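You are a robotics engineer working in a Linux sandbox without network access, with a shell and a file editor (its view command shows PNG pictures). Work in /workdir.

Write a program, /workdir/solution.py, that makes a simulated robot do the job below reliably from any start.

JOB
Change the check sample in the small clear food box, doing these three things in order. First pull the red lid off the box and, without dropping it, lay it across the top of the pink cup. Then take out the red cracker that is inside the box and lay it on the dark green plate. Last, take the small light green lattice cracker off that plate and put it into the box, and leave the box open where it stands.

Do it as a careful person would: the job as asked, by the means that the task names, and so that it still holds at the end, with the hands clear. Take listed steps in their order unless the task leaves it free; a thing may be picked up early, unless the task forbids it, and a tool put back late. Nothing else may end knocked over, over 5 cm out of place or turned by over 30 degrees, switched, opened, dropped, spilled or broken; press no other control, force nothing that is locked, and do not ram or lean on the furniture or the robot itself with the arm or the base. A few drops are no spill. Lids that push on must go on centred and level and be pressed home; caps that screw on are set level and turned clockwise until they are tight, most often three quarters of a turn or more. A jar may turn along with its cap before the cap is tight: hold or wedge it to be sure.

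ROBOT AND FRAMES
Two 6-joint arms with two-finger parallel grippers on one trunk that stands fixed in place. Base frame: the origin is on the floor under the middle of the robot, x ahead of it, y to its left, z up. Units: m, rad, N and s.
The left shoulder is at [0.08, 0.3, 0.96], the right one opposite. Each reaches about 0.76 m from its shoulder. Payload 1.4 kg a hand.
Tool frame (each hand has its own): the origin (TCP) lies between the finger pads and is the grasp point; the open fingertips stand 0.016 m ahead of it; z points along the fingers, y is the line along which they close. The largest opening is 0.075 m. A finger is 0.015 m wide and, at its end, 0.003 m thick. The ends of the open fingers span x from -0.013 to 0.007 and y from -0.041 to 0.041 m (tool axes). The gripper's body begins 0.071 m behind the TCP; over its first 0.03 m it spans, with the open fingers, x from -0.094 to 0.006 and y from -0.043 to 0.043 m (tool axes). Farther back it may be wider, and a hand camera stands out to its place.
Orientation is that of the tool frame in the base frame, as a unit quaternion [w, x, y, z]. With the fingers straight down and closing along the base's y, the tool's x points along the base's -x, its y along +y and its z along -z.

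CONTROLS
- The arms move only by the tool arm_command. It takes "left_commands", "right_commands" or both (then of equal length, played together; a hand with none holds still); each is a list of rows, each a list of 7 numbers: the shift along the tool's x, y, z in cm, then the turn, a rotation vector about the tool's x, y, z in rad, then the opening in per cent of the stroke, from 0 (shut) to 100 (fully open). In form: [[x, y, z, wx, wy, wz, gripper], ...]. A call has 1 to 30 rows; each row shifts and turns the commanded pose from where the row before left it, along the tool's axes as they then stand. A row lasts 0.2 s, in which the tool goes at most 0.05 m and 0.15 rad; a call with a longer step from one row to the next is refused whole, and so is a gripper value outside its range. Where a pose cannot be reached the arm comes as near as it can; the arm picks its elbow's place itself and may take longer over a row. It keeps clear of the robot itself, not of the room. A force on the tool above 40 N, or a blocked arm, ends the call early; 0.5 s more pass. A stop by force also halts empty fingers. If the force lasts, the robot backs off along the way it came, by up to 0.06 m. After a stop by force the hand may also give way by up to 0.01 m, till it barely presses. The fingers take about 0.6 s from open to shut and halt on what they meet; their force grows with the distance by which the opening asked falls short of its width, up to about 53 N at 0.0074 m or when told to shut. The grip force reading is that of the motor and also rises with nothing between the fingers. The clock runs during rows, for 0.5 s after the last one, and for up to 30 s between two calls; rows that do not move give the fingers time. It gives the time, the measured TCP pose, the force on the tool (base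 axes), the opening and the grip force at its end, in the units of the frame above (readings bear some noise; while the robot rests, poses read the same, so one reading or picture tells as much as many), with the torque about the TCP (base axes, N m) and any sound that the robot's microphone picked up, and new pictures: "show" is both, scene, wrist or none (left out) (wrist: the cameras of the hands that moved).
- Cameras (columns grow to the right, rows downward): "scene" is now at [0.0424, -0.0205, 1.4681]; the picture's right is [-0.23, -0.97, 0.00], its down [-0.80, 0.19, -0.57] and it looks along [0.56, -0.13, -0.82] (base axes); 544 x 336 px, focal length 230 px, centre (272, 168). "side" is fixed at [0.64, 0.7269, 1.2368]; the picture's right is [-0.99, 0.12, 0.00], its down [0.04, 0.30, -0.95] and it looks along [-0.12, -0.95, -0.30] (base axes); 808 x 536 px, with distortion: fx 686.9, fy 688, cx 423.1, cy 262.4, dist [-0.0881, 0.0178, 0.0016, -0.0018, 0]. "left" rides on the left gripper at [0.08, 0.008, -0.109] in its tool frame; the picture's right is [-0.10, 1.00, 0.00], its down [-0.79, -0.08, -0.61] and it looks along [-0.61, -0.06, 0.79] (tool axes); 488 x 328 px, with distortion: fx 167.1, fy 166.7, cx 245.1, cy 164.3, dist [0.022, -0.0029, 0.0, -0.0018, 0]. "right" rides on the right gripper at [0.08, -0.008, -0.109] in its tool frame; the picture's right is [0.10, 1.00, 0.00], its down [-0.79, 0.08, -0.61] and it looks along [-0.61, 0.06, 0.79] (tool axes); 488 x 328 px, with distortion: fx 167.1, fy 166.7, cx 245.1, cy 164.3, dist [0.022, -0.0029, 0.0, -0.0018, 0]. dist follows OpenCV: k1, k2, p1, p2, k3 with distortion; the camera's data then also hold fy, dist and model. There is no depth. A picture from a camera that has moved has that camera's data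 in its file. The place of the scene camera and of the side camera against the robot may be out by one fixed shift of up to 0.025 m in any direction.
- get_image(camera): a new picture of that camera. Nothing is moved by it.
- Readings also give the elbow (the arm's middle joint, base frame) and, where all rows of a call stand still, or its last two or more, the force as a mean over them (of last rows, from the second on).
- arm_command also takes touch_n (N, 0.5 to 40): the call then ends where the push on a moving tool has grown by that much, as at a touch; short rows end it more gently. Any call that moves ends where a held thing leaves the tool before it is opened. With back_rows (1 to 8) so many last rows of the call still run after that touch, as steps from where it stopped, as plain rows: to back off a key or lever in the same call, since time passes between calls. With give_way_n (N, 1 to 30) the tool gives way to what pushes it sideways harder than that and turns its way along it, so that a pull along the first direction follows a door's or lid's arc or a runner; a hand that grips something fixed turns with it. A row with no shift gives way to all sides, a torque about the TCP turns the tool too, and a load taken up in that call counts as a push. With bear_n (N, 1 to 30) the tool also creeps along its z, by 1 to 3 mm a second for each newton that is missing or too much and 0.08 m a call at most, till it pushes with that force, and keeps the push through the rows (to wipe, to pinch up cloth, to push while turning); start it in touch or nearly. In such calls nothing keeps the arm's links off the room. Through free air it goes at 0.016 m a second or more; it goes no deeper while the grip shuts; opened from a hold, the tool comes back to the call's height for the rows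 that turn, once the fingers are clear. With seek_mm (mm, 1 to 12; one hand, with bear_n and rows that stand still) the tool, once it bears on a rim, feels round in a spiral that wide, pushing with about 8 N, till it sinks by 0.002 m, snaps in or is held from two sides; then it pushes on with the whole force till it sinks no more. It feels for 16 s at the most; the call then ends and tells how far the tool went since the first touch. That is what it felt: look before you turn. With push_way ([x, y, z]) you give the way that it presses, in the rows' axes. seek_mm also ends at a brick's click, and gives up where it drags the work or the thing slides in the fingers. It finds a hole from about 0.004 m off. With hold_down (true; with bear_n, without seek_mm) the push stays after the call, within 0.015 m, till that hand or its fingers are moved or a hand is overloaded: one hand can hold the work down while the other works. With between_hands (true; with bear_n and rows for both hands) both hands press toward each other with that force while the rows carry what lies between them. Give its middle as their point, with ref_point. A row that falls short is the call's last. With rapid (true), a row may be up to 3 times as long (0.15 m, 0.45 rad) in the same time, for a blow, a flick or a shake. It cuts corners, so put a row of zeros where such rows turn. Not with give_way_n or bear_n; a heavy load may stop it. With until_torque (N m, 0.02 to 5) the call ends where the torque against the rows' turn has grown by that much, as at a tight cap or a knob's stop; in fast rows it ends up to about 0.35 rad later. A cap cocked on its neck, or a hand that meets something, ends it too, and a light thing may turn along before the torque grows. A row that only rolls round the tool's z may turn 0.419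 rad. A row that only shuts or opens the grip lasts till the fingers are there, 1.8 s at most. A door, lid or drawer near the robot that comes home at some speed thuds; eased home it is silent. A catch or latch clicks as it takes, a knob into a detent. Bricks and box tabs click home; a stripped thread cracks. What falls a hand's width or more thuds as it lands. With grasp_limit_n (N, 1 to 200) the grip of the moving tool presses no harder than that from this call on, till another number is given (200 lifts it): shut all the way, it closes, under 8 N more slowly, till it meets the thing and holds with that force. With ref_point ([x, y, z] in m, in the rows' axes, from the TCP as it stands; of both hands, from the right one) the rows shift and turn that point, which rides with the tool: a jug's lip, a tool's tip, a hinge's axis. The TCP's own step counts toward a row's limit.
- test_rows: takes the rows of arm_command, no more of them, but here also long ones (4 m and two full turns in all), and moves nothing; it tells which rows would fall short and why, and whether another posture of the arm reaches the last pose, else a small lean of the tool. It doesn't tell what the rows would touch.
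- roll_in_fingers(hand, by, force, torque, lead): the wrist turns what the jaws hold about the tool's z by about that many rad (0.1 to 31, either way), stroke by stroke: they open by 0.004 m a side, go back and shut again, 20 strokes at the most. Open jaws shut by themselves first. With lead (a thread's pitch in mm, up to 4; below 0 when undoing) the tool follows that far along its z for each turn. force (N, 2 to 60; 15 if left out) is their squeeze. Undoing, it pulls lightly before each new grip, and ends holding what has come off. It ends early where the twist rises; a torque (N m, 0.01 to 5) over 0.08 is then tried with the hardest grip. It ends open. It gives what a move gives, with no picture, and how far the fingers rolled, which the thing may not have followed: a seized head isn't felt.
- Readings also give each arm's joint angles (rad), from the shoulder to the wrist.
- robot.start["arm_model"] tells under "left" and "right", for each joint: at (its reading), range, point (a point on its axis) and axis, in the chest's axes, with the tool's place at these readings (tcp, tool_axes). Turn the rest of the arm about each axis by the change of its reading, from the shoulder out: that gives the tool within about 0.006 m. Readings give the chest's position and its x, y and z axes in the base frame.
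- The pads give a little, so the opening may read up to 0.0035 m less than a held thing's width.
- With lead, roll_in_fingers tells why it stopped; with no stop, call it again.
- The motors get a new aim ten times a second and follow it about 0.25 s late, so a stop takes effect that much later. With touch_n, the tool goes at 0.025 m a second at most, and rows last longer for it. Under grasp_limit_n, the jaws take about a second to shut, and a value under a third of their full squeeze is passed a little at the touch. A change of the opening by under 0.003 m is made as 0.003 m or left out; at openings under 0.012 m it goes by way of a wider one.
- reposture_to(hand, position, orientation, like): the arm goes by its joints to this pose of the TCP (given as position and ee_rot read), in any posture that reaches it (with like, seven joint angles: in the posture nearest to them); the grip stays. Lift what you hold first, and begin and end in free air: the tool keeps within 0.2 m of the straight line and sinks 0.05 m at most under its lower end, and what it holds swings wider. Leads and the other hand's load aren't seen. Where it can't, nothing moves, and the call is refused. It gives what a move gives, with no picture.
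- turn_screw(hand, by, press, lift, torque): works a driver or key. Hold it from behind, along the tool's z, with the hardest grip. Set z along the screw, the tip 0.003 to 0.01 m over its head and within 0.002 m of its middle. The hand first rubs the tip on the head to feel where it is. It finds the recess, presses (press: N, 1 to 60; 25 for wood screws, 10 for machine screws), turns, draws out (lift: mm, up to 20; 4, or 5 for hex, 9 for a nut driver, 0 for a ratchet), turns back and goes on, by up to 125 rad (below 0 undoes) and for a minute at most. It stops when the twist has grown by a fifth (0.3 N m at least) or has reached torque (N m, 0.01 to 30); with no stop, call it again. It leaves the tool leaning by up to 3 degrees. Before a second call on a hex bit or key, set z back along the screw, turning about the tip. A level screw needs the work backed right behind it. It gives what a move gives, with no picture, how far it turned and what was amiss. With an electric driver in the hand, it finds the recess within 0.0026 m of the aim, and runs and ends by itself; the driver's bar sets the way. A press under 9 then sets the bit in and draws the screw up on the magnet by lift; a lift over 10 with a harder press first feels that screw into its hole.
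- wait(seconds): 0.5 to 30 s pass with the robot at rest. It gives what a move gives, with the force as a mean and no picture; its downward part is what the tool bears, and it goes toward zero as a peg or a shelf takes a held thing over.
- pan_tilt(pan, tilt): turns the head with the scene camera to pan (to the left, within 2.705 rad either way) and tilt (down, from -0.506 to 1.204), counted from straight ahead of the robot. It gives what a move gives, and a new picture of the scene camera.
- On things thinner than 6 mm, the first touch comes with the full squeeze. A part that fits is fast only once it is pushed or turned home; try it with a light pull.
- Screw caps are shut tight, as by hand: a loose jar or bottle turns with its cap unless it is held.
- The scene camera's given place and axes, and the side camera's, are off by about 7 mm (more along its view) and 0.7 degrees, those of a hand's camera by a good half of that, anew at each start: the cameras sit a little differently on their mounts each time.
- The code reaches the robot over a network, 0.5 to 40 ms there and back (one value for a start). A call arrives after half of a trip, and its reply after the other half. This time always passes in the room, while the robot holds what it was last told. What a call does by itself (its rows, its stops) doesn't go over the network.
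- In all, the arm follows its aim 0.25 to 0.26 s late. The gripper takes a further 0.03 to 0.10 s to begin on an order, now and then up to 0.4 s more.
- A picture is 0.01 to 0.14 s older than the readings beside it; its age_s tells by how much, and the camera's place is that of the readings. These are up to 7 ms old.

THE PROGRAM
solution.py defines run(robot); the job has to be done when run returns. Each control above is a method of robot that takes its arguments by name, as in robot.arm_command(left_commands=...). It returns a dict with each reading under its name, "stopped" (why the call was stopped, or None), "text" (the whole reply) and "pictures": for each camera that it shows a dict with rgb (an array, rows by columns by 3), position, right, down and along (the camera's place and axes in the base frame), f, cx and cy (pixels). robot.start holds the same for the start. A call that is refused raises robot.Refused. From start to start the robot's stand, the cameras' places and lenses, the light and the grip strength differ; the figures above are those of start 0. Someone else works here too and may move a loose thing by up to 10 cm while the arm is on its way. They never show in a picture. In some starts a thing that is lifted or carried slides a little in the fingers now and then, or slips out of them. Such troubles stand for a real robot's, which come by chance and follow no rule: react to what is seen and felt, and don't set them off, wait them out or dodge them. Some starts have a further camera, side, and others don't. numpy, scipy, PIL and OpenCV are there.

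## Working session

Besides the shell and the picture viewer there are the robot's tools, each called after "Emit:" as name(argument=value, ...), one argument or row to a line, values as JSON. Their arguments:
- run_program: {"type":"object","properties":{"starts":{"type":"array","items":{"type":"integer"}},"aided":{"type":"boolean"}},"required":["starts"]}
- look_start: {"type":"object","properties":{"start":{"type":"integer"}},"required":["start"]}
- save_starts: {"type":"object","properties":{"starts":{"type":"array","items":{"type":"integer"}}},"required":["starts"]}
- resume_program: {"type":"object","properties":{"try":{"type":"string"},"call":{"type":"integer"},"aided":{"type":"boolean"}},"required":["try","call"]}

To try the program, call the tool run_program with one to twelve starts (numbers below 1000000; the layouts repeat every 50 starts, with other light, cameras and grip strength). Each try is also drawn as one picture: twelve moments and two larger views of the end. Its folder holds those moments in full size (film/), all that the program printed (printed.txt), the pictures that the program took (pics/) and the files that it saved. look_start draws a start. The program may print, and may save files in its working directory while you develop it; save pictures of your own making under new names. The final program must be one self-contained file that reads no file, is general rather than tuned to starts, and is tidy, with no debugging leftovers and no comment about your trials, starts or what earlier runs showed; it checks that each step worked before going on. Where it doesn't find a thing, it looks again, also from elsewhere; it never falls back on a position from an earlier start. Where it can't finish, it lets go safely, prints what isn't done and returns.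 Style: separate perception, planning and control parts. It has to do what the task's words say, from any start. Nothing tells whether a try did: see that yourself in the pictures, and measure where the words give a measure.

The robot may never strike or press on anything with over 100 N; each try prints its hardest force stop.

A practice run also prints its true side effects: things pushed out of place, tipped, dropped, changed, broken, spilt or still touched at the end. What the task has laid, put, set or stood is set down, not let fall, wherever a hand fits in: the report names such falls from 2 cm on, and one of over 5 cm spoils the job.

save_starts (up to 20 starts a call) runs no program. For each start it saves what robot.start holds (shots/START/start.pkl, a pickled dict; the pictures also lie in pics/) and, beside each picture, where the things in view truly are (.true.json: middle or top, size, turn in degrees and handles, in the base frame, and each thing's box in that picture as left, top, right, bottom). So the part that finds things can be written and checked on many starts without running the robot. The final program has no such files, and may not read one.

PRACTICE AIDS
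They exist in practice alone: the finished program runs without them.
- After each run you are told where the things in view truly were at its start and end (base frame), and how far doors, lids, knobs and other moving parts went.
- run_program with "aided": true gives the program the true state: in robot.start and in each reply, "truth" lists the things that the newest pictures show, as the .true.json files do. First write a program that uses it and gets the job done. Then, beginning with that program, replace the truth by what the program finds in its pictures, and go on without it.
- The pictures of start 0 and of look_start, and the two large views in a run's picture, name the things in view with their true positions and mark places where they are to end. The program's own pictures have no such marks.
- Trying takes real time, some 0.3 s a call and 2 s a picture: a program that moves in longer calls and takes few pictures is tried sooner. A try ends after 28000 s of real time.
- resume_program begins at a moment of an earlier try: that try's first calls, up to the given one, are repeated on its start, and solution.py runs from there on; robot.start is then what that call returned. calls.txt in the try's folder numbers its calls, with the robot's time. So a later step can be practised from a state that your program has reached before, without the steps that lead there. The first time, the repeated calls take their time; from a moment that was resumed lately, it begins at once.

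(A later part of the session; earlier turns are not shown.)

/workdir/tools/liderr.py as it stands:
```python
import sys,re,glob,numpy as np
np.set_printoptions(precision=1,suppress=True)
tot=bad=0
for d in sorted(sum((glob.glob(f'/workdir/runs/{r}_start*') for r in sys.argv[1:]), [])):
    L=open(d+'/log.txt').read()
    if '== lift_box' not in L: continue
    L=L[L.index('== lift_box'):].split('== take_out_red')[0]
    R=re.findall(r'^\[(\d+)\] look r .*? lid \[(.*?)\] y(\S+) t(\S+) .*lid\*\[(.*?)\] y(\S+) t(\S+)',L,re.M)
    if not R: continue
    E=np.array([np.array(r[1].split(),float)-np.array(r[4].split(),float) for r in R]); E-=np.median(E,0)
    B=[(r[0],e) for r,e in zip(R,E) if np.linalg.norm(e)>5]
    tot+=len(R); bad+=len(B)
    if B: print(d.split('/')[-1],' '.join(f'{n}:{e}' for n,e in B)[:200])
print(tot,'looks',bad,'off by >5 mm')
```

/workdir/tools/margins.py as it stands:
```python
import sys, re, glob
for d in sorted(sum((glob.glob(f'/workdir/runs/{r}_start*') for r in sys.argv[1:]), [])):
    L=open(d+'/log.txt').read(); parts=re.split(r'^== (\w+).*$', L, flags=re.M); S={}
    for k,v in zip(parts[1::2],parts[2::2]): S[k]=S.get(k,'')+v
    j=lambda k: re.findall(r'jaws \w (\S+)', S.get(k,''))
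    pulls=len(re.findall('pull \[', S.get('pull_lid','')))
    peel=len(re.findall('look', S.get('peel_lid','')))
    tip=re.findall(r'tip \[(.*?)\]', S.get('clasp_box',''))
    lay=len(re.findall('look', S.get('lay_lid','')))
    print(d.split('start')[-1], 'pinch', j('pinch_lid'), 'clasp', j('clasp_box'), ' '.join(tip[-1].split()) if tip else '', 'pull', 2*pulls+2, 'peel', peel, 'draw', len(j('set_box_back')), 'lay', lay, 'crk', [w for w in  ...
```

Emit:
run_program(
  starts=[13,14,15,16,17,18],
  aided=true,
)

```text
start 13: the program ran to its end; ended at 229 s after 206 calls; force stops 0; side effects: none; picture: runs/067_start13/film.png
truly, at the start (base frame, m): food box middle [0.45, 0.13, 0.83], turned 0.0 degrees; side plate middle [0.46, -0.08, 0.81], turned -90.0 degrees; cracker middle [0.46, -0.08, 0.814], turned -90.0 degrees; lid middle [0.45, 0.13, 0.859], turned 0.0 degrees; marker pen middle [0.58, -0.251, 0.808], turned -90.0 degrees; marker cap middle [0.632, -0.251, 0.809], turned -90.0 degrees; top left chest drawer middle [0.504, 0.294, 0.644], slid to 0.0 (shut 0.0, open 0.343); dial middle [0.66, -0.2, 0.848], turned to 0.0 degrees (shut 0.0, open 355.0); kitchen timer middle [0.66, -0.2, 0.817], turned -90.0 degrees; plastic cup middle [0.61, 0.05, 0.85], turned -90.0 degrees; top right chest drawer middle [0.504, -0.094, 0.644], slid to 0.0 (shut 0.0, open 0.343); tumbler middle [0.73, 0.43, 0.846], turned -90.0 degrees
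truly, at the end (base frame, m): food box middle [0.446, 0.125, 0.83], turned -7.0 degrees; cracker middle [0.425, -0.061, 0.814], turned -86.0 degrees; side plate middle [0.46, -0.08, 0.81], turned -90.0 degrees; cracker middle [0.449, 0.125, 0.812], turned -115.0 degrees; marker pen middle [0.58, -0.251, 0.808], turned -90.0 degrees; marker cap middle [0.632, -0.251, 0.809], turned -90.0 degrees; dial middle [0.66, -0.2, 0.848], turned to 0.0 degrees (shut 0.0, open 355.0); lid middle [0.61, 0.05, 0.898], turned -9.0 degrees; kitchen timer middle [0.66, -0.2, 0.817], turned -90.0 degrees; plastic cup middle [0.61, 0.05, 0.85], turned -90.0 degrees; top left chest drawer middle [0.504, 0.294, 0.644], slid to 0.0 (shut 0.0, open 0.343); tumbler middle [0.73, 0.43, 0.846], turned -90.0 degrees
truly, parts that move: top left chest drawer slides from 0 (shut) to 343 (open) mm: 0 at the start, 0 to 0 on the way, 0 at the end; dial turns from 0 (shut) to 355 (open) degrees: 0 at the start, 0 to 0 on the way, 0 at the end; top right chest drawer slides from 0 (shut) to 343 (open) mm: 0 at the start, 0 to 0 on the way, 0 at the end; middle left chest drawer slides from 0 (shut) to 343 (open) mm: 0 at the start, 0 to 0 on the way, 0 at the end; middle right chest drawer slides from 0 (shut) to 343 (open) mm: 0 at the start, 0 to 0 on the way, 0 at the end
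Trying again: the box has been moved.
Trying again: the cup has been moved.
The lid lies on the cup, the red cracker on the plate, the green one in the open box.

start 14: the program ran to its end; ended at 242 s after 198 calls; force stops 0; side effects: none; picture: runs/067_start14/film.png
truly, at the start (base frame, m): food box middle [0.5, 0.08, 0.83], turned 0.0 degrees; cracker middle [0.5, 0.08, 0.812], turned -90.0 degrees; side plate middle [0.51, -0.13, 0.81], turned -90.0 degrees; cracker middle [0.51, -0.13, 0.814], turned -90.0 degrees; marker pen middle [0.63, -0.301, 0.808], turned -90.0 degrees; lid middle [0.5, 0.08, 0.859], turned 0.0 degrees; top left chest drawer middle [0.554, 0.244, 0.644], slid to 0.0 (shut 0.0, open 0.343); marker cap middle [0.682, -0.301, 0.809], turned -90.0 degrees; dial middle [0.71, -0.25, 0.848], turned to 0.0 degrees (shut 0.0, open 355.0); kitchen timer middle [0.71, -0.25, 0.817], turned -90.0 degrees; top right chest drawer middle [0.554, -0.144, 0.644], slid to 0.0 (shut 0.0, open 0.343); tumbler middle [0.78, 0.38, 0.846], turned -90.0 degrees; plastic cup middle [0.66, 0.0, 0.85], turned -90.0 degrees; dish cloth middle [0.582, 0.688, 0.801], its own corners [[0.478, 0.797, 0.801], [0.472, 0.59, 0.801], [0.681, 0.583, 0.801], [0.686, 0.79, 0.802]], 100% lying open
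truly, at the end (base frame, m): food box middle [0.494, 0.07, 0.83], turned -19.0 degrees; cracker middle [0.473, -0.108, 0.814], turned -77.0 degrees; side plate middle [0.51, -0.13, 0.81], turned -90.0 degrees; cracker middle [0.498, 0.077, 0.812], turned -141.0 degrees; marker pen middle [0.63, -0.301, 0.808], turned -90.0 degrees; marker cap middle [0.682, -0.301, 0.809], turned -90.0 degrees; dial middle [0.71, -0.25, 0.848], turned to 0.0 degrees (shut 0.0, open 355.0); kitchen timer middle [0.71, -0.25, 0.817], turned -90.0 degrees; top left chest drawer middle [0.554, 0.244, 0.644], slid to 0.0 (shut 0.0, open 0.343); lid middle [0.66, -0.003, 0.898], turned -6.0 degrees; top right chest drawer middle [0.554, -0.144, 0.644], slid to 0.0 (shut 0.0, open 0.343)
truly, parts that move: top left chest drawer slides from 0 (shut) to 343 (open) mm: 0 at the start, 0 to 0 on the way, 0 at the end; dial turns from 0 (shut) to 355 (open) degrees: 0 at the start, 0 to 0 on the way, 0 at the end; top right chest drawer slides from 0 (shut) to 343 (open) mm: 0 at the start, 0 to 0 on the way, 0 at the end; middle left chest drawer slides from 0 (shut) to 343 (open) mm: 0 at the start, 0 to 0 on the way, 0 at the end; middle right chest drawer slides from 0 (shut) to 343 (open) mm: 0 at the start, 0 to 0 on the way, 0 at the end
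Trying again: the box has been moved.
Trying again: the cup has been moved.
The lid lies on the cup, the red cracker on the plate, the green one in the open box.

start 15: the program ran to its end; ended at 252 s after 226 calls; force stops 0; side effects: none; picture: runs/067_start15/film.png
truly, at the start (base frame, m): food box middle [0.4, 0.08, 0.83], turned 0.0 degrees; cracker middle [0.4, 0.08, 0.812], turned -90.0 degrees; side plate middle [0.41, -0.13, 0.81], turned -90.0 degrees; cracker middle [0.41, -0.13, 0.814], turned -90.0 degrees; marker pen middle [0.53, -0.301, 0.808], turned -90.0 degrees; marker cap middle [0.582, -0.301, 0.809], turned -90.0 degrees; lid middle [0.4, 0.08, 0.859], turned 0.0 degrees; dial middle [0.61, -0.25, 0.848], turned to 0.0 degrees (shut 0.0, open 355.0); kitchen timer middle [0.61, -0.25, 0.817], turned -90.0 degrees; top left chest drawer middle [0.454, 0.244, 0.644], slid to 0.0 (shut 0.0, open 0.343); top right chest drawer middle [0.454, -0.144, 0.644], slid to 0.0 (shut 0.0, open 0.343); tumbler middle [0.68, 0.38, 0.846], turned -90.0 degrees; plastic cup middle [0.56, 0.0, 0.85], turned -90.0 degrees; dish cloth middle [0.482, 0.688, 0.801], its own corners [[0.378, 0.797, 0.801], [0.372, 0.59, 0.801], [0.581, 0.583, 0.801], [0.586, 0.79, 0.802]], 100% lying open
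truly, at the end (base frame, m): food box middle [0.403, 0.07, 0.83], turned -3.0 degrees; cracker middle [0.388, -0.095, 0.814], turned -105.0 degrees; side plate middle [0.41, -0.13, 0.81], turned -90.0 degrees; cracker middle [0.406, 0.068, 0.812], turned -80.0 degrees; marker pen middle [0.53, -0.301, 0.808], turned -90.0 degrees; marker cap middle [0.582, -0.301, 0.809], turned -90.0 degrees; dial middle [0.61, -0.25, 0.848], turned to 0.0 degrees (shut 0.0, open 355.0); kitchen timer middle [0.61, -0.25, 0.817], turned -90.0 degrees; tumbler middle [0.68, 0.38, 0.846], turned -90.0 degrees; lid middle [0.562, -0.002, 0.898], turned -5.0 degrees; top left chest drawer middle [0.454, 0.244, 0.644], slid to 0.0 (shut 0.0, open 0.343); plastic cup middle [0.56, 0.0, 0.85], turned -90.0 degrees; top right chest drawer middle [0.454, -0.144, 0.644], slid to 0.0 (shut 0.0, open 0.343); dish cloth middle [0.482, 0.688, 0.801], its own corners [[0.378, 0.797, 0.801], [0.372, 0.59, 0.801], [0.581, 0.583, 0.801], [0.586, 0.79, 0.802]], 100% lying open
truly, parts that move: dial turns from 0 (shut) to 355 (open) degrees: 0 at the start, 0 to 0 on the way, 0 at the end; top left chest drawer slides from 0 (shut) to 343 (open) mm: 0 at the start, 0 to 0 on the way, 0 at the end; top right chest drawer slides from 0 (shut) to 343 (open) mm: 0 at the start, 0 to 0 on the way, 0 at the end; middle left chest drawer slides from 0 (shut) to 343 (open) mm: 0 at the start, 0 to 0 on the way, 0 at the end; middle right chest drawer slides from 0 (shut) to 343 (open) mm: 0 at the start, 0 to 0 on the way, 0 at the end
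Trying again: the box has been moved.
Trying again: the cup has been moved.
The lid lies on the cup, the red cracker on the plate, the green one in the open box.

start 16: the program ran to its end; ended at 215 s after 192 calls; force stops 0; side effects: none; picture: runs/067_start16/film.png
truly, at the start (base frame, m): food box middle [0.45, 0.03, 0.83], turned 0.0 degrees; cracker middle [0.45, 0.03, 0.812], turned -90.0 degrees; side plate middle [0.46, -0.18, 0.81], turned -90.0 degrees; cracker middle [0.46, -0.18, 0.814], turned -90.0 degrees; marker pen middle [0.58, -0.351, 0.808], turned -90.0 degrees; marker cap middle [0.632, -0.351, 0.809], turned -90.0 degrees; dial middle [0.66, -0.3, 0.848], turned to 0.0 degrees (shut 0.0, open 355.0); kitchen timer middle [0.66, -0.3, 0.817], turned -90.0 degrees; lid middle [0.45, 0.03, 0.859], turned 0.0 degrees; top right chest drawer middle [0.504, -0.194, 0.644], slid to 0.0 (shut 0.0, open 0.343); top left chest drawer middle [0.504, 0.194, 0.644], slid to 0.0 (shut 0.0, open 0.343); plastic cup middle [0.61, -0.05, 0.85], turned -90.0 degrees; tumbler middle [0.73, 0.33, 0.846], turned -90.0 degrees; dish cloth middle [0.532, 0.638, 0.801], its own corners [[0.428, 0.747, 0.801], [0.422, 0.54, 0.801], [0.631, 0.533, 0.801], [0.636, 0.74, 0.802]], 100% lying open
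truly, at the end (base frame, m): food box middle [0.448, 0.033, 0.83], turned -10.0 degrees; cracker middle [0.42, -0.16, 0.814], turned -109.0 degrees; side plate middle [0.46, -0.18, 0.81], turned -90.0 degrees; cracker middle [0.454, 0.03, 0.812], turned -81.0 degrees; marker pen middle [0.58, -0.351, 0.808], turned -90.0 degrees; dial middle [0.66, -0.3, 0.848], turned to 0.0 degrees (shut 0.0, open 355.0); marker cap middle [0.632, -0.351, 0.809], turned -90.0 degrees; kitchen timer middle [0.66, -0.3, 0.817], turned -90.0 degrees; lid middle [0.61, -0.051, 0.898], turned 0.0 degrees; plastic cup middle [0.61, -0.05, 0.85], turned -90.0 degrees; tumbler middle [0.73, 0.33, 0.846], turned -90.0 degrees; top left chest drawer middle [0.504, 0.194, 0.644], slid to 0.0 (shut 0.0, open 0.343); top right chest drawer middle [0.504, -0.194, 0.644], slid to 0.0 (shut 0.0, open 0.343); dish cloth middle [0.532, 0.638, 0.801], its own corners [[0.428, 0.747, 0.801], [0.422, 0.54, 0.801], [0.631, 0.533, 0.801], [0.636, 0.74, 0.802]], 100% lying open
truly, parts that move: dial turns from 0 (shut) to 355 (open) degrees: 0 at the start, 0 to 0 on the way, 0 at the end; top right chest drawer slides from 0 (shut) to 343 (open) mm: 0 at the start, 0 to 0 on the way, 0 at the end; top left chest drawer slides from 0 (shut) to 343 (open) mm: 0 at the start, 0 to 0 on the way, 0 at the end; middle left chest drawer slides from 0 (shut) to 343 (open) mm: 0 at the start, 0 to 0 on the way, 0 at the end; middle right chest drawer slides from 0 (shut) to 343 (open) mm: 0 at the start, 0 to 0 on the way, 0 at the end
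Trying again: the box has been moved.
Trying again: the cup has been moved.
The lid lies on the cup, the red cracker on the plate, the green one in the open box.

start 17: the program ran to its end; ended at 223 s after 194 calls; force stops 0; side effects: none; picture: runs/067_start17/film.png
truly, at the start (base frame, m): food box middle [0.45, 0.08, 0.83], turned 0.0 degrees; cracker middle [0.45, 0.08, 0.812], turned -90.0 degrees; side plate middle [0.46, -0.13, 0.81], turned -90.0 degrees; cracker middle [0.46, -0.13, 0.814], turned -90.0 degrees; marker pen middle [0.58, -0.301, 0.808], turned -90.0 degrees; lid middle [0.45, 0.08, 0.859], turned 0.0 degrees; marker cap middle [0.632, -0.301, 0.809], turned -90.0 degrees; dial middle [0.66, -0.25, 0.848], turned to 0.0 degrees (shut 0.0, open 355.0); top left chest drawer middle [0.504, 0.244, 0.644], slid to 0.0 (shut 0.0, open 0.343); kitchen timer middle [0.66, -0.25, 0.817], turned -90.0 degrees; top right chest drawer middle [0.504, -0.144, 0.644], slid to 0.0 (shut 0.0, open 0.343); tumbler middle [0.73, 0.38, 0.846], turned -90.0 degrees; plastic cup middle [0.61, 0.0, 0.85], turned -90.0 degrees; dish cloth middle [0.532, 0.688, 0.801], its own corners [[0.428, 0.797, 0.801], [0.422, 0.59, 0.801], [0.631, 0.583, 0.801], [0.636, 0.79, 0.802]], 100% lying open
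truly, at the end (base frame, m): food box middle [0.45, 0.079, 0.83], turned -8.0 degrees; cracker middle [0.422, -0.105, 0.814], turned -105.0 degrees; side plate middle [0.46, -0.13, 0.81], turned -90.0 degrees; cracker middle [0.453, 0.079, 0.812], turned -80.0 degrees; marker pen middle [0.58, -0.301, 0.808], turned -90.0 degrees; marker cap middle [0.632, -0.301, 0.809], turned -90.0 degrees; dial middle [0.66, -0.25, 0.848], turned to 0.0 degrees (shut 0.0, open 355.0); kitchen timer middle [0.66, -0.25, 0.817], turned -90.0 degrees; top left chest drawer middle [0.504, 0.244, 0.644], slid to 0.0 (shut 0.0, open 0.343); lid middle [0.61, 0.0, 0.898], turned -5.0 degrees; tumbler middle [0.73, 0.38, 0.846], turned -90.0 degrees; plastic cup middle [0.61, 0.0, 0.85], turned -90.0 degrees; top right chest drawer middle [0.504, -0.144, 0.644], slid to 0.0 (shut 0.0, open 0.343)
truly, parts that move: dial turns from 0 (shut) to 355 (open) degrees: 0 at the start, 0 to 0 on the way, 0 at the end; top left chest drawer slides from 0 (shut) to 343 (open) mm: 0 at the start, 0 to 0 on the way, 0 at the end; top right chest drawer slides from 0 (shut) to 343 (open) mm: 0 at the start, 0 to 0 on the way, 0 at the end; middle left chest drawer slides from 0 (shut) to 343 (open) mm: 0 at the start, 0 to 0 on the way, 0 at the end; middle right chest drawer slides from 0 (shut) to 343 (open) mm: 0 at the start, 0 to 0 on the way, 0 at the end
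Trying again: the box has been moved.
Trying again: the cup has been moved.
The lid lies on the cup, the red cracker on the plate, the green one in the open box.

start 18: the program ran to its end; ended at 271 s after 226 calls; force stops 0; side effects: none; picture: runs/067_start18/film.png
truly, at the start (base frame, m): food box middle [0.5, 0.03, 0.83], turned 0.0 degrees; cracker middle [0.5, 0.03, 0.812], turned -90.0 degrees; side plate middle [0.51, -0.18, 0.81], turned -90.0 degrees; cracker middle [0.51, -0.18, 0.814], turned -90.0 degrees; marker pen middle [0.63, -0.351, 0.808], turned -90.0 degrees; lid middle [0.5, 0.03, 0.859], turned 0.0 degrees; marker cap middle [0.682, -0.351, 0.809], turned -90.0 degrees; top left chest drawer middle [0.554, 0.194, 0.644], slid to 0.0 (shut 0.0, open 0.343); top right chest drawer middle [0.554, -0.194, 0.644], slid to 0.0 (shut 0.0, open 0.343); dial middle [0.71, -0.3, 0.848], turned to 0.0 degrees (shut 0.0, open 355.0); kitchen timer middle [0.71, -0.3, 0.817], turned -90.0 degrees; plastic cup middle [0.66, -0.05, 0.85], turned -90.0 degrees; tumbler middle [0.78, 0.33, 0.846], turned -90.0 degrees; dish cloth middle [0.582, 0.638, 0.801], its own corners [[0.478, 0.747, 0.801], [0.472, 0.54, 0.801], [0.681, 0.533, 0.801], [0.686, 0.74, 0.802]], 100% lying open
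truly, at the end (base frame, m): food box middle [0.501, 0.026, 0.83], turned -16.0 degrees; cracker middle [0.47, -0.147, 0.814], turned -51.0 degrees; side plate middle [0.51, -0.18, 0.81], turned -90.0 degrees; cracker middle [0.504, 0.026, 0.812], turned -140.0 degrees; marker pen middle [0.63, -0.351, 0.808], turned -90.0 degrees; marker cap middle [0.682, -0.351, 0.809], turned -90.0 degrees; dial middle [0.71, -0.3, 0.848], turned to 0.0 degrees (shut 0.0, open 355.0); kitchen timer middle [0.71, -0.3, 0.817], turned -90.0 degrees; lid middle [0.661, -0.051, 0.898], turned -5.0 degrees; top left chest drawer middle [0.554, 0.194, 0.644], slid to 0.0 (shut 0.0, open 0.343); plastic cup middle [0.66, -0.05, 0.85], turned -90.0 degrees; top right chest drawer middle [0.554, -0.194, 0.644], slid to 0.0 (shut 0.0, open 0.343)
truly, parts that move: top left chest drawer slides from 0 (shut) to 343 (open) mm: 0 at the start, 0 to 0 on the way, 0 at the end; top right chest drawer slides from 0 (shut) to 343 (open) mm: 0 at the start, 0 to 0 on the way, 0 at the end; dial turns from 0 (shut) to 355 (open) degrees: 0 at the start, 0 to 0 on the way, 0 at the end; middle left chest drawer slides from 0 (shut) to 343 (open) mm: 0 at the start, 0 to 0 on the way, 0 at the end; middle right chest drawer slides from 0 (shut) to 343 (open) mm: 0 at the start, 0 to 0 on the way, 0 at the end
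Trying again: the box has been moved.
Trying again: the cup has been moved.
The lid lies on the cup, the red cracker on the plate, the green one in the open box.
```

```bash
cd /workdir && ls && wc -l src/*.py && python3 tools/liderr.py 067 2>&1 | tail -20; python3 tools/margins.py 067 2>&1 | tail -30; python3 -m pyflakes --version
```

```text
__pycache__
dev.sh
exp
mk.sh
pics
runs
shots
solution.py
src
start0
tools
view
  181 src/a_geometry.py
  401 src/b_perception.py
  205 src/c_planning.py
  146 src/d_control.py
  582 src/e_job.py
  105 src/z_dev.py
 1620 total
120 looks 0 off by >5 mm
/workdir/tools/margins.py:6: SyntaxWarning: invalid escape sequence '\['
  pulls=len(re.findall('pull \[', S.get('pull_lid','')))
13 pinch ['0.0159'] clasp ['0.0736'] -41.3 0.4 6.2 pull 12 peel 1 draw 3 lay 3 crk ['0.0288', '0.0253']
14 pinch ['0.0157'] clasp ['0.0736'] -37.8 0.1 4.1 pull 12 peel 1 draw 7 lay 3 crk ['0.03', '0.0263']
15 pinch ['0.0166'] clasp ['0.0731'] -41.2 0.5 5. pull 12 peel 1 draw 5 lay 3 crk ['0.0299', '0.0259']
16 pinch ['0.0158'] clasp ['0.0728'] -42. -1. 2.6 pull 10 peel 1 draw 3 lay 3 crk ['0.0299', '0.0257']
17 pinch ['0.016'] clasp ['0.0736'] -38.1 -0. 3.2 pull 10 peel 1 draw 3 lay 3 crk ['0.03', '0.0258']
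18 pinch ['0.016'] clasp ['0.0734'] -41.4 0.2 5.7 pull 12 peel 1 draw 3 lay 3 crk ['0.0304', '0.0264']
python3.13: No module named pyflakes
```

```bash
cd /workdir && cat src/a_geometry.py src/c_planning.py
```

```text
"""Change the check sample in the clear food box.

The box is too light to stay down when its lid is pulled, and only its very bottom is narrow
enough for the jaws. So the left hand lifts it a little by the edge of the lid, the right hand
takes it by the bottom, and the two pull. The right hand sets the box back, the left one lays the
lid on the cup, and then the crackers are exchanged.

Parts: geometry, shapes, perception, planning, control, and the steps of the job.
Lengths are in metres; angles are in degrees unless they belong to joints or rotation vectors.
"""
from itertools import chain, product
from operator import itemgetter

import cv2
import numpy as np
from scipy.ndimage import binary_fill_holes, map_coordinates
from scipy.optimize import least_squares
from scipy.spatial.transform import Rotation


class Trouble(Exception):
    """A step of the job could not be done."""


def require(condition, trouble):
    if not condition:
        raise Trouble(trouble)


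# ------------------------------------------------------------------------------------ geometry

X, Y, UP = np.eye(3)


def rotation(vector):
    return Rotation.from_rotvec(vector).as_matrix()


def rotation_vector(matrix):
    return Rotation.from_matrix(matrix).as_rotvec()


def about(axis, degrees):
    return rotation(np.asarray(axis) * np.radians(degrees))


def length(vector):
    return float(np.linalg.norm(vector))


class Pose:
    """A place p and axes R. pose @ other chains poses or carries points out of the pose's frame."""

    def __init__(self, p=(0, 0, 0), R=np.eye(3)):
        self.p, self.R = np.array(p, float), np.array(R, float)

    def __matmul__(self, other):
        if isinstance(other, Pose):
            return Pose(self @ other.p, self.R @ other.R)
        return np.asarray(other, float) @ self.R.T + self.p

    def inverse(self):
        return Pose(-self.R.T @ self.p, self.R.T)

    def shifted(self, shift):
        return Pose(self.p + shift, self.R)

    def turned(self, turn, pivot=None):
        pivot = self.p if pivot is None else pivot
        return Pose(pivot + turn @ (self.p - pivot), turn @ self.R)

    def nudged(self, step, pivot=None):
        """Turned by the rotation vector step[3:] about the pivot, then shifted by step[:3]."""
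        return self.turned(rotation(step[3:]), pivot).shifted(step[:3])

    def step_to(self, other):
        return np.r_[other.p - self.p, rotation_vector(other.R @ self.R.T)]

    @property
    def yaw(self):
        return float(np.degrees(np.arctan2(self.R[1, 0], self.R[0, 0])))

    @property
    def lean(self):
        return float(np.degrees(np.arccos(min(1.0, self.R[2, 2]))))


def upright(place, yaw=0.0):
    return Pose(place, about(UP, yaw))


def tool_axes(heading, dip, roll=0.0):
    """Fingers toward the heading and dipped below level; at roll 0 the camera is underneath."""
    level = np.array([-UP, Y, X]).T
    return about(UP, heading) @ about(Y, dip) @ about(X, roll) @ level


# -------------------------------------------------------------------------------------- shapes

LID_MIDDLE, LID_CEILING = 0.0595, 0.0615   # its rim and its inside, over the bottom of the shut box
BOX_HEIGHT, BOX_FLOOR = 0.061, 0.004
PLATE_RADIUS, PLATE_RIM, PLATE_FLOOR = 0.1, 0.02, 0.006
CUP_RADIUS, CUP_HEIGHT = 0.0363, 0.1
CRACKER_MIDDLE = 0.009                     # over what it lies on
STROKE = 0.075
FINGERTIP = np.array([0.0065, 0, 0.016])   # between the fingers' ends, on the camera's side
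FINGERTIP_HEEL = np.array([-0.006, 0, 0.014])   # and on the other side


def ring(radius, z, count=32):
    angle = np.arange(count) * 2 * np.pi / count
    return np.c_[radius * np.cos(angle), radius * np.sin(angle), np.full(count, z)]


def rounded(half_length, half_width, radius, z):
    points = []
    for quarter, (sx, sy) in enumerate([(1, 1), (-1, 1), (-1, -1), (1, -1)]):
        for angle in (quarter + np.arange(4) / 3) * np.pi / 2:
            points.append([sx * (half_length - radius) + radius * np.cos(angle),
                           sy * (half_width - radius) + radius * np.sin(angle), z])
    return np.array(points)


def block(xs, ys, zs):
    return np.array([[x, y, z] for x in xs for y in ys for z in zs])


class Thing:
    """A coloured solid made of convex parts. Its covers hide its outline but add none."""

    def __init__(self, name, colour, parts, covers=(), round_=True):
        self.name, self.colour, self.round = name, colour, round_
        self.parts, self.covers = parts, list(covers)
        self.pose = None


def make_lid():
    """The lid, with its origin where the middle of the shut box's bottom is."""
    body = np.vstack([rounded(0.0825, 0.0485, 0.025, 0.0515), rounded(0.0825, 0.0485, 0.025, 0.0665),
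                      rounded(0.0815, 0.0475, 0.024, 0.0675)])
    flaps = [block((side * 0.082, side * 0.0845), (-0.027, 0.027), (0.0415, 0.0645))
             for side in (1, -1)]
    return Thing("red lid", "red", [body] + flaps, round_=False)


def make_box():
    walls = np.vstack([rounded(0.072, 0.037, 0.02, 0.001), rounded(0.076, 0.041, 0.021, 0.054)])
    flange = np.vstack([rounded(0.081, 0.045, 0.024, z) for z in (0.054, BOX_HEIGHT)])
    return Thing("clear box", "clear", [walls, flange], round_=False)


def make_cup():
    return Thing("pink cup", "pink", [np.vstack([ring(CUP_RADIUS, CUP_HEIGHT), ring(0.028, 0.002)])])


def make_plate():
    return Thing("green plate", "green", [np.vstack([ring(PLATE_RADIUS, PLATE_RIM, 48), ring(0.05, 0)])])


FINGER_CUTS = [(0.0140, -0.006, 0.0015), (0.0110, -0.008, 0.0025), (-0.013, -0.027, 0.0058),
               (-0.060, -0.080, 0.028)]    # z along the finger, x of its sloped edge, thickness


def make_fingers(opening):
    def piece(cuts, side):
        return np.vstack([block((FINGERTIP[0], x), (side * opening / 2, side * (opening / 2 + t)), (z,))
                          for z, x, t in cuts])
    return Thing("fingers", "black", [piece(FINGER_CUTS[:3], side) for side in (-1, 1)],
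                 covers=[piece(FINGER_CUTS[2:], side) for side in (-1, 1)])


def hand_points(opening):
    """Points on the edges of the fingers, the gripper's body and the camera, in tool axes."""
    cuts = np.array(FINGER_CUTS)[::-1].T
    z = np.linspace(cuts[0, 0], cuts[0, -1], 38)
    slope, thickness = np.interp(z, cuts[0], cuts[1]), np.interp(z, cuts[0], cuts[2])
    fingers = [np.c_[x, side * (opening / 2 + t), z] for side in (1, -1)
               for x, t in ((np.full_like(z, FINGERTIP[0]), thickness), (slope, 0.4 * thickness))]
    body = block(np.linspace(-0.094, 0.006, 11), np.linspace(-0.05, 0.05, 11), (-0.071, -0.086, -0.101))
    camera = block((0.065, 0.095), (-0.02, 0.02), (-0.095, -0.125))
    return np.vstack(fingers + [body, camera])


# ------------------------------------------------------------------------------------ planning

JOINTS = [0, 1, 3, 4, 5, 6]                      # the readings that belong to real joints
STIFFNESS = np.array([80, 80, 80, 10, 10, 10])   # N m per rad
STICTION = np.array([4.5, 10, 6.5, 11, 9, 8]) * 1e-3   # rad that a joint trails its command
LEAST_ELBOW_BEND = 0.55                          # a straighter arm cannot be steered or feel forces


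class Linkage:
    """The kinematics of one arm, as its motors read them."""

    def __init__(self, model, chest):
        self.chest = chest
        self.rest = np.array(model["at"])[JOINTS]
        self.low, self.high = np.array(model["range"])[JOINTS].T
        self.low[2] = LEAST_ELBOW_BEND
        self.points = np.array(model["point"])[JOINTS]
        axes = np.array(model["axis"])[JOINTS]
        self.axes = axes / np.linalg.norm(axes, axis=1, keepdims=True)
        self.tool = Pose(model["tcp"], Rotation.from_matrix(np.array(model["tool_axes"]).T).as_matrix())

    def chain(self, q):
        """The tool's pose and its Jacobian."""
        link, axes, points = self.chest, [], []
        for axis, point, turn in zip(self.axes, self.points, rotation(self.axes * (q - self.rest)[:, None])):
            axes.append(link.R @ axis)
            points.append(link @ point)
            link = link @ Pose(point - turn @ point, turn)
        tool = link @ self.tool
        return tool, np.vstack([np.cross(axes, tool.p - points).T, np.transpose(axes)])

    def pose(self, q):
        return self.chain(q)[0]

    def within(self, q, margin):
        return np.clip(q, self.low + margin, self.high - margin)

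    def solve(self, goal, near, margin=0.03):
        """The joint angles that come nearest to the goal, and by how much they miss it."""
        weights = np.array([1, 1, 1, 0.05, 0.05, 0.05])
        result = least_squares(lambda q: weights * goal.step_to(self.pose(q)),
                               self.within(near, margin + 1e-3),
                               lambda q: weights[:, None] * self.chain(q)[1],
                               bounds=(self.low + margin, self.high - margin), max_nfev=40)
        return result.x, length(result.fun)

    def freedom(self, goal, near):
        """How far the joints stay from their ends at the goal; below zero if it is out of reach."""
        q, miss = self.solve(goal, near, 0.0)
        return min((q - self.low).min(), (self.high - q).min()) - 50 * miss

    def yielding(self, q, force, point):
        """How far the commanded angles must lead for the tool to exert a force at a point of it."""
        tool, jacobian = self.chain(q)
        return jacobian.T @ np.r_[force, np.cross(tool.R @ point, force)] / STIFFNESS


LEVEL_POSTURE = np.array([0, 1.1, 1.6, -1.2, 0.4, 1.5])       # left hand level, jaws one above the other
CAMERA_UP_POSTURE = np.array([1, 0.9, 1.5, 0.6, 2.4, -1.7])   # right hand rolled, its camera on top
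HANDOVER_HEIGHT = 0.032
NEAREST_CLASP = 0.415                        # with the box any nearer, the right wrist meets the trunk
CLASP_SPOT = np.array([-0.040, 0, 0.004])    # fingertips on the box, just past its bevelled corners
CRACKER_OPENING = 0.043


def at_fingertips(place, axes):
    return Pose(np.asarray(place) - axes @ FINGERTIP, axes)


def drawn_back(pose, distance):
    return pose.shifted(-distance * pose.R[:, 2])


def pinch_pose(box, heading, dip, gap=0.0, height=0.0):
    """The left hand at the long edge of the lid, its fingertips a gap away from the box's wall."""
    return box @ at_fingertips([-0.03, 0.041 + gap, LID_MIDDLE + height], tool_axes(heading, dip, -90))


def clasp_pose(box, back=0.0, height=0.0, dip=42):
    """The right hand at the near end of the box, with its jaws on either side of the bottom."""
    return box @ at_fingertips(CLASP_SPOT + [-back, 0, height], tool_axes(0, dip, 180))


def plan_lookout(right, place):
    """A pose from which the right hand, camera on top, overlooks a box at that place."""
    poses = [clasp_pose(upright(place - 0.03 * Y, yaw), 0.055, 0.125, 34) for yaw in range(0, -44, -4)]
    return max(poses, key=lambda pose: min(0.1, right.freedom(pose, CAMERA_UP_POSTURE)))


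def plan_cup_lookout(cup, home):
    """The right hand overlooking the cup, clear of the lid's way from the box at its home."""
    place = np.minimum(cup.p + [-0.2, -0.02, 0.17], home.p + [-0.04, -0.1, 0.17])
    return at_fingertips(place, tool_axes(-12, 28, 180))


def plan_clasp(right, home, height):
    """The pose of the box nearest to home, at that height, in which the right hand can hold it."""
    options = [(x, yaw) for x in (0, -0.02, -0.04, -0.07, -0.1) for yaw in range(0, -42, -2)]
    for x, yaw in sorted(options, key=lambda o: -300 * o[0] + abs(o[1])):
        place = np.maximum(home.p + [x, 0, height], [NEAREST_CLASP + 0.3 * height, -np.inf, 0])
        box = upright(place, home.yaw + yaw)
        if right.freedom(clasp_pose(box), CAMERA_UP_POSTURE) > (0.1 if height else 0.04):
            return box
    raise Trouble("the right hand cannot reach the box")


def plan_pinch(left, box, handover):
    """Heading and dip at the lid: as square and level as the left wrist allows, then and at the handover."""
    def bend(heading):
        q, _ = left.solve(pinch_pose(handover, heading, 0), LEVEL_POSTURE)
        return q[4] if q[3] < 0 else 0
    heading = max(range(-78, -57, 4), key=lambda heading: min(0.22, bend(heading)))
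    dips = {dip: min(0, left.freedom(pinch_pose(box, heading, dip), LEVEL_POSTURE)) for dip in (2, 4, 6)}
    return heading, max(dips, key=dips.get)


def gap_to(thing, points):
    """How far the points stay from the block that bounds a thing; below zero inside it."""
    corners, local = np.vstack(thing.parts), thing.pose.inverse() @ points
    return np.maximum(corners.min(0) - local, local - corners.max(0)).max(1).min()


def gap_to_walls(box, points):
    """How far the points that are inside the open box stay from its flaring walls."""
    x, y, z = abs(box.pose.inverse() @ points).T
    gaps = np.minimum.reduce([0.035 - y, 0.07 - x, (0.083 - x - y) / np.sqrt(2)]) + 0.004 * z / BOX_HEIGHT
    return gaps[z < BOX_HEIGHT + 0.002].min()


def lid_as_hook(reach, height):
    """The lid askew and just over the open box, with its near flap hanging down before the box's end."""
    return Pose([-reach, 0.011, height]) @ Pose().turned(about(Y, -7), np.array([-0.07, 0, 0.05]))


def lid_on_cup(cup, yaw, height=0.0):
    return upright(cup.p + (CUP_HEIGHT - LID_CEILING + height) * UP, yaw)


def plan_lid_yaw(left, grip, room):
    """The turn of the lid on the cup that the left arm reaches well, with its hand clear of the box."""
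    def merit(yaw):
        hand = lid_on_cup(room.cup.pose, yaw) @ grip
        freedom = min(left.freedom(hand.shifted(height * UP), LEVEL_POSTURE) for height in (0, 0.03))
        gap = gap_to(room.box, hand @ hand_points(0.034))
        return min(freedom, 0.12) + 10 * min(gap, 0.015) - 2e-4 * abs(yaw)
    return max(range(-30, 61, 5), key=merit)


def down_posture(arm):
    return np.array([0.5 * arm.inward, 0.9, 1.2, 0.9, np.pi / 2 - 0.17 * arm.inward, -0.5 * arm.inward])


def plan_standby(arm, room):
    return at_fingertips([0.36, -0.32 * arm.inward, room.table + 0.2], tool_axes(20 * arm.inward, 80))


def plan_overview(arm, room):
    """The hand high over the box or the plate, whichever is on its side, looking toward the other."""
    near = min(room.box.pose.p, room.plate.pose.p, key=lambda place: place[1] * arm.inward)
    return at_fingertips(near + [-0.03, -0.02 * arm.inward, 0.16], tool_axes(55 * arm.inward, 70))


def rate_reach(arm, place, room):
    """The best pose of a hand with its fingertips round a place on some floor, and its merit."""
    inside, hand = room.in_box(place), hand_points(CRACKER_OPENING)
    heading = 90 * arm.inward + room.box.pose.yaw if inside else 75 * arm.inward
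    turns = (0, -10, -20, 10) if inside else (0, -20, 20, -40, -60)
    leans, asides = (0, 7, -7, 14, -14), (0, 0.004, -0.004)
    options = []
    for turn, dip, lean, aside in product(turns, range(86, 49, -4), leans, asides):
        toward = heading + turn * arm.inward
        axes = about(about(UP, heading) @ X, -lean * arm.inward) @ tool_axes(toward, dip)
        pose = Pose(place + 0.003 * UP + about(UP, toward) @ X * aside - 0.014 * axes[:, 2], axes)
        points = pose @ hand
        gap = min(gap_to_walls(room.box, points) if inside else gap_to(room.box, points),
                  gap_to(room.lid, points) - 0.005, gap_to(room.cup, points) - 0.005)
        cost = 0.003 * abs(lean) + 0.0005 * abs(turn) + 0.002 * abs(dip - 70) + 12 * abs(aside)
        options.append((pose, 25 * min(gap, 0.007) - cost))
    best = (None, -np.inf)
    for pose, merit in sorted(options, key=itemgetter(1), reverse=True):
        if merit < max(best[1], -0.3):
            break
        freedom = arm.freedom(pose, down_posture(arm))
        if freedom > -0.02:
            best = max(best, (pose, merit + 0.5 * min(0, freedom - 0.2)), key=itemgetter(1))
    return best


def plan_reach(arm, place, room):
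    pose, _ = rate_reach(arm, place, room)
    require(pose is not None, f"the {arm.side} hand cannot get at the place")
    return pose


def plan_spot_on_plate(room, taken, chosen):
    """A place on the plate, away from what lies there and from the cup; best the one chosen before."""
    def merit(spot):
        again = chosen is not None and length((spot - chosen)[:2]) < 0.01
        return (min(length((spot - taken)[:2]), 0.045) + 0.3 * min(length(spot - room.cup.pose.p), 0.2)
                - 0.05 * length(spot - room.box.pose.p) + 0.01 * again)

    spot = max(room.plate.pose.p + np.vstack([ring(0.025, 0, 12), ring(0.045, 0, 12)]), key=merit)
    return np.r_[spot[:2], room.floor_under(spot)]
```

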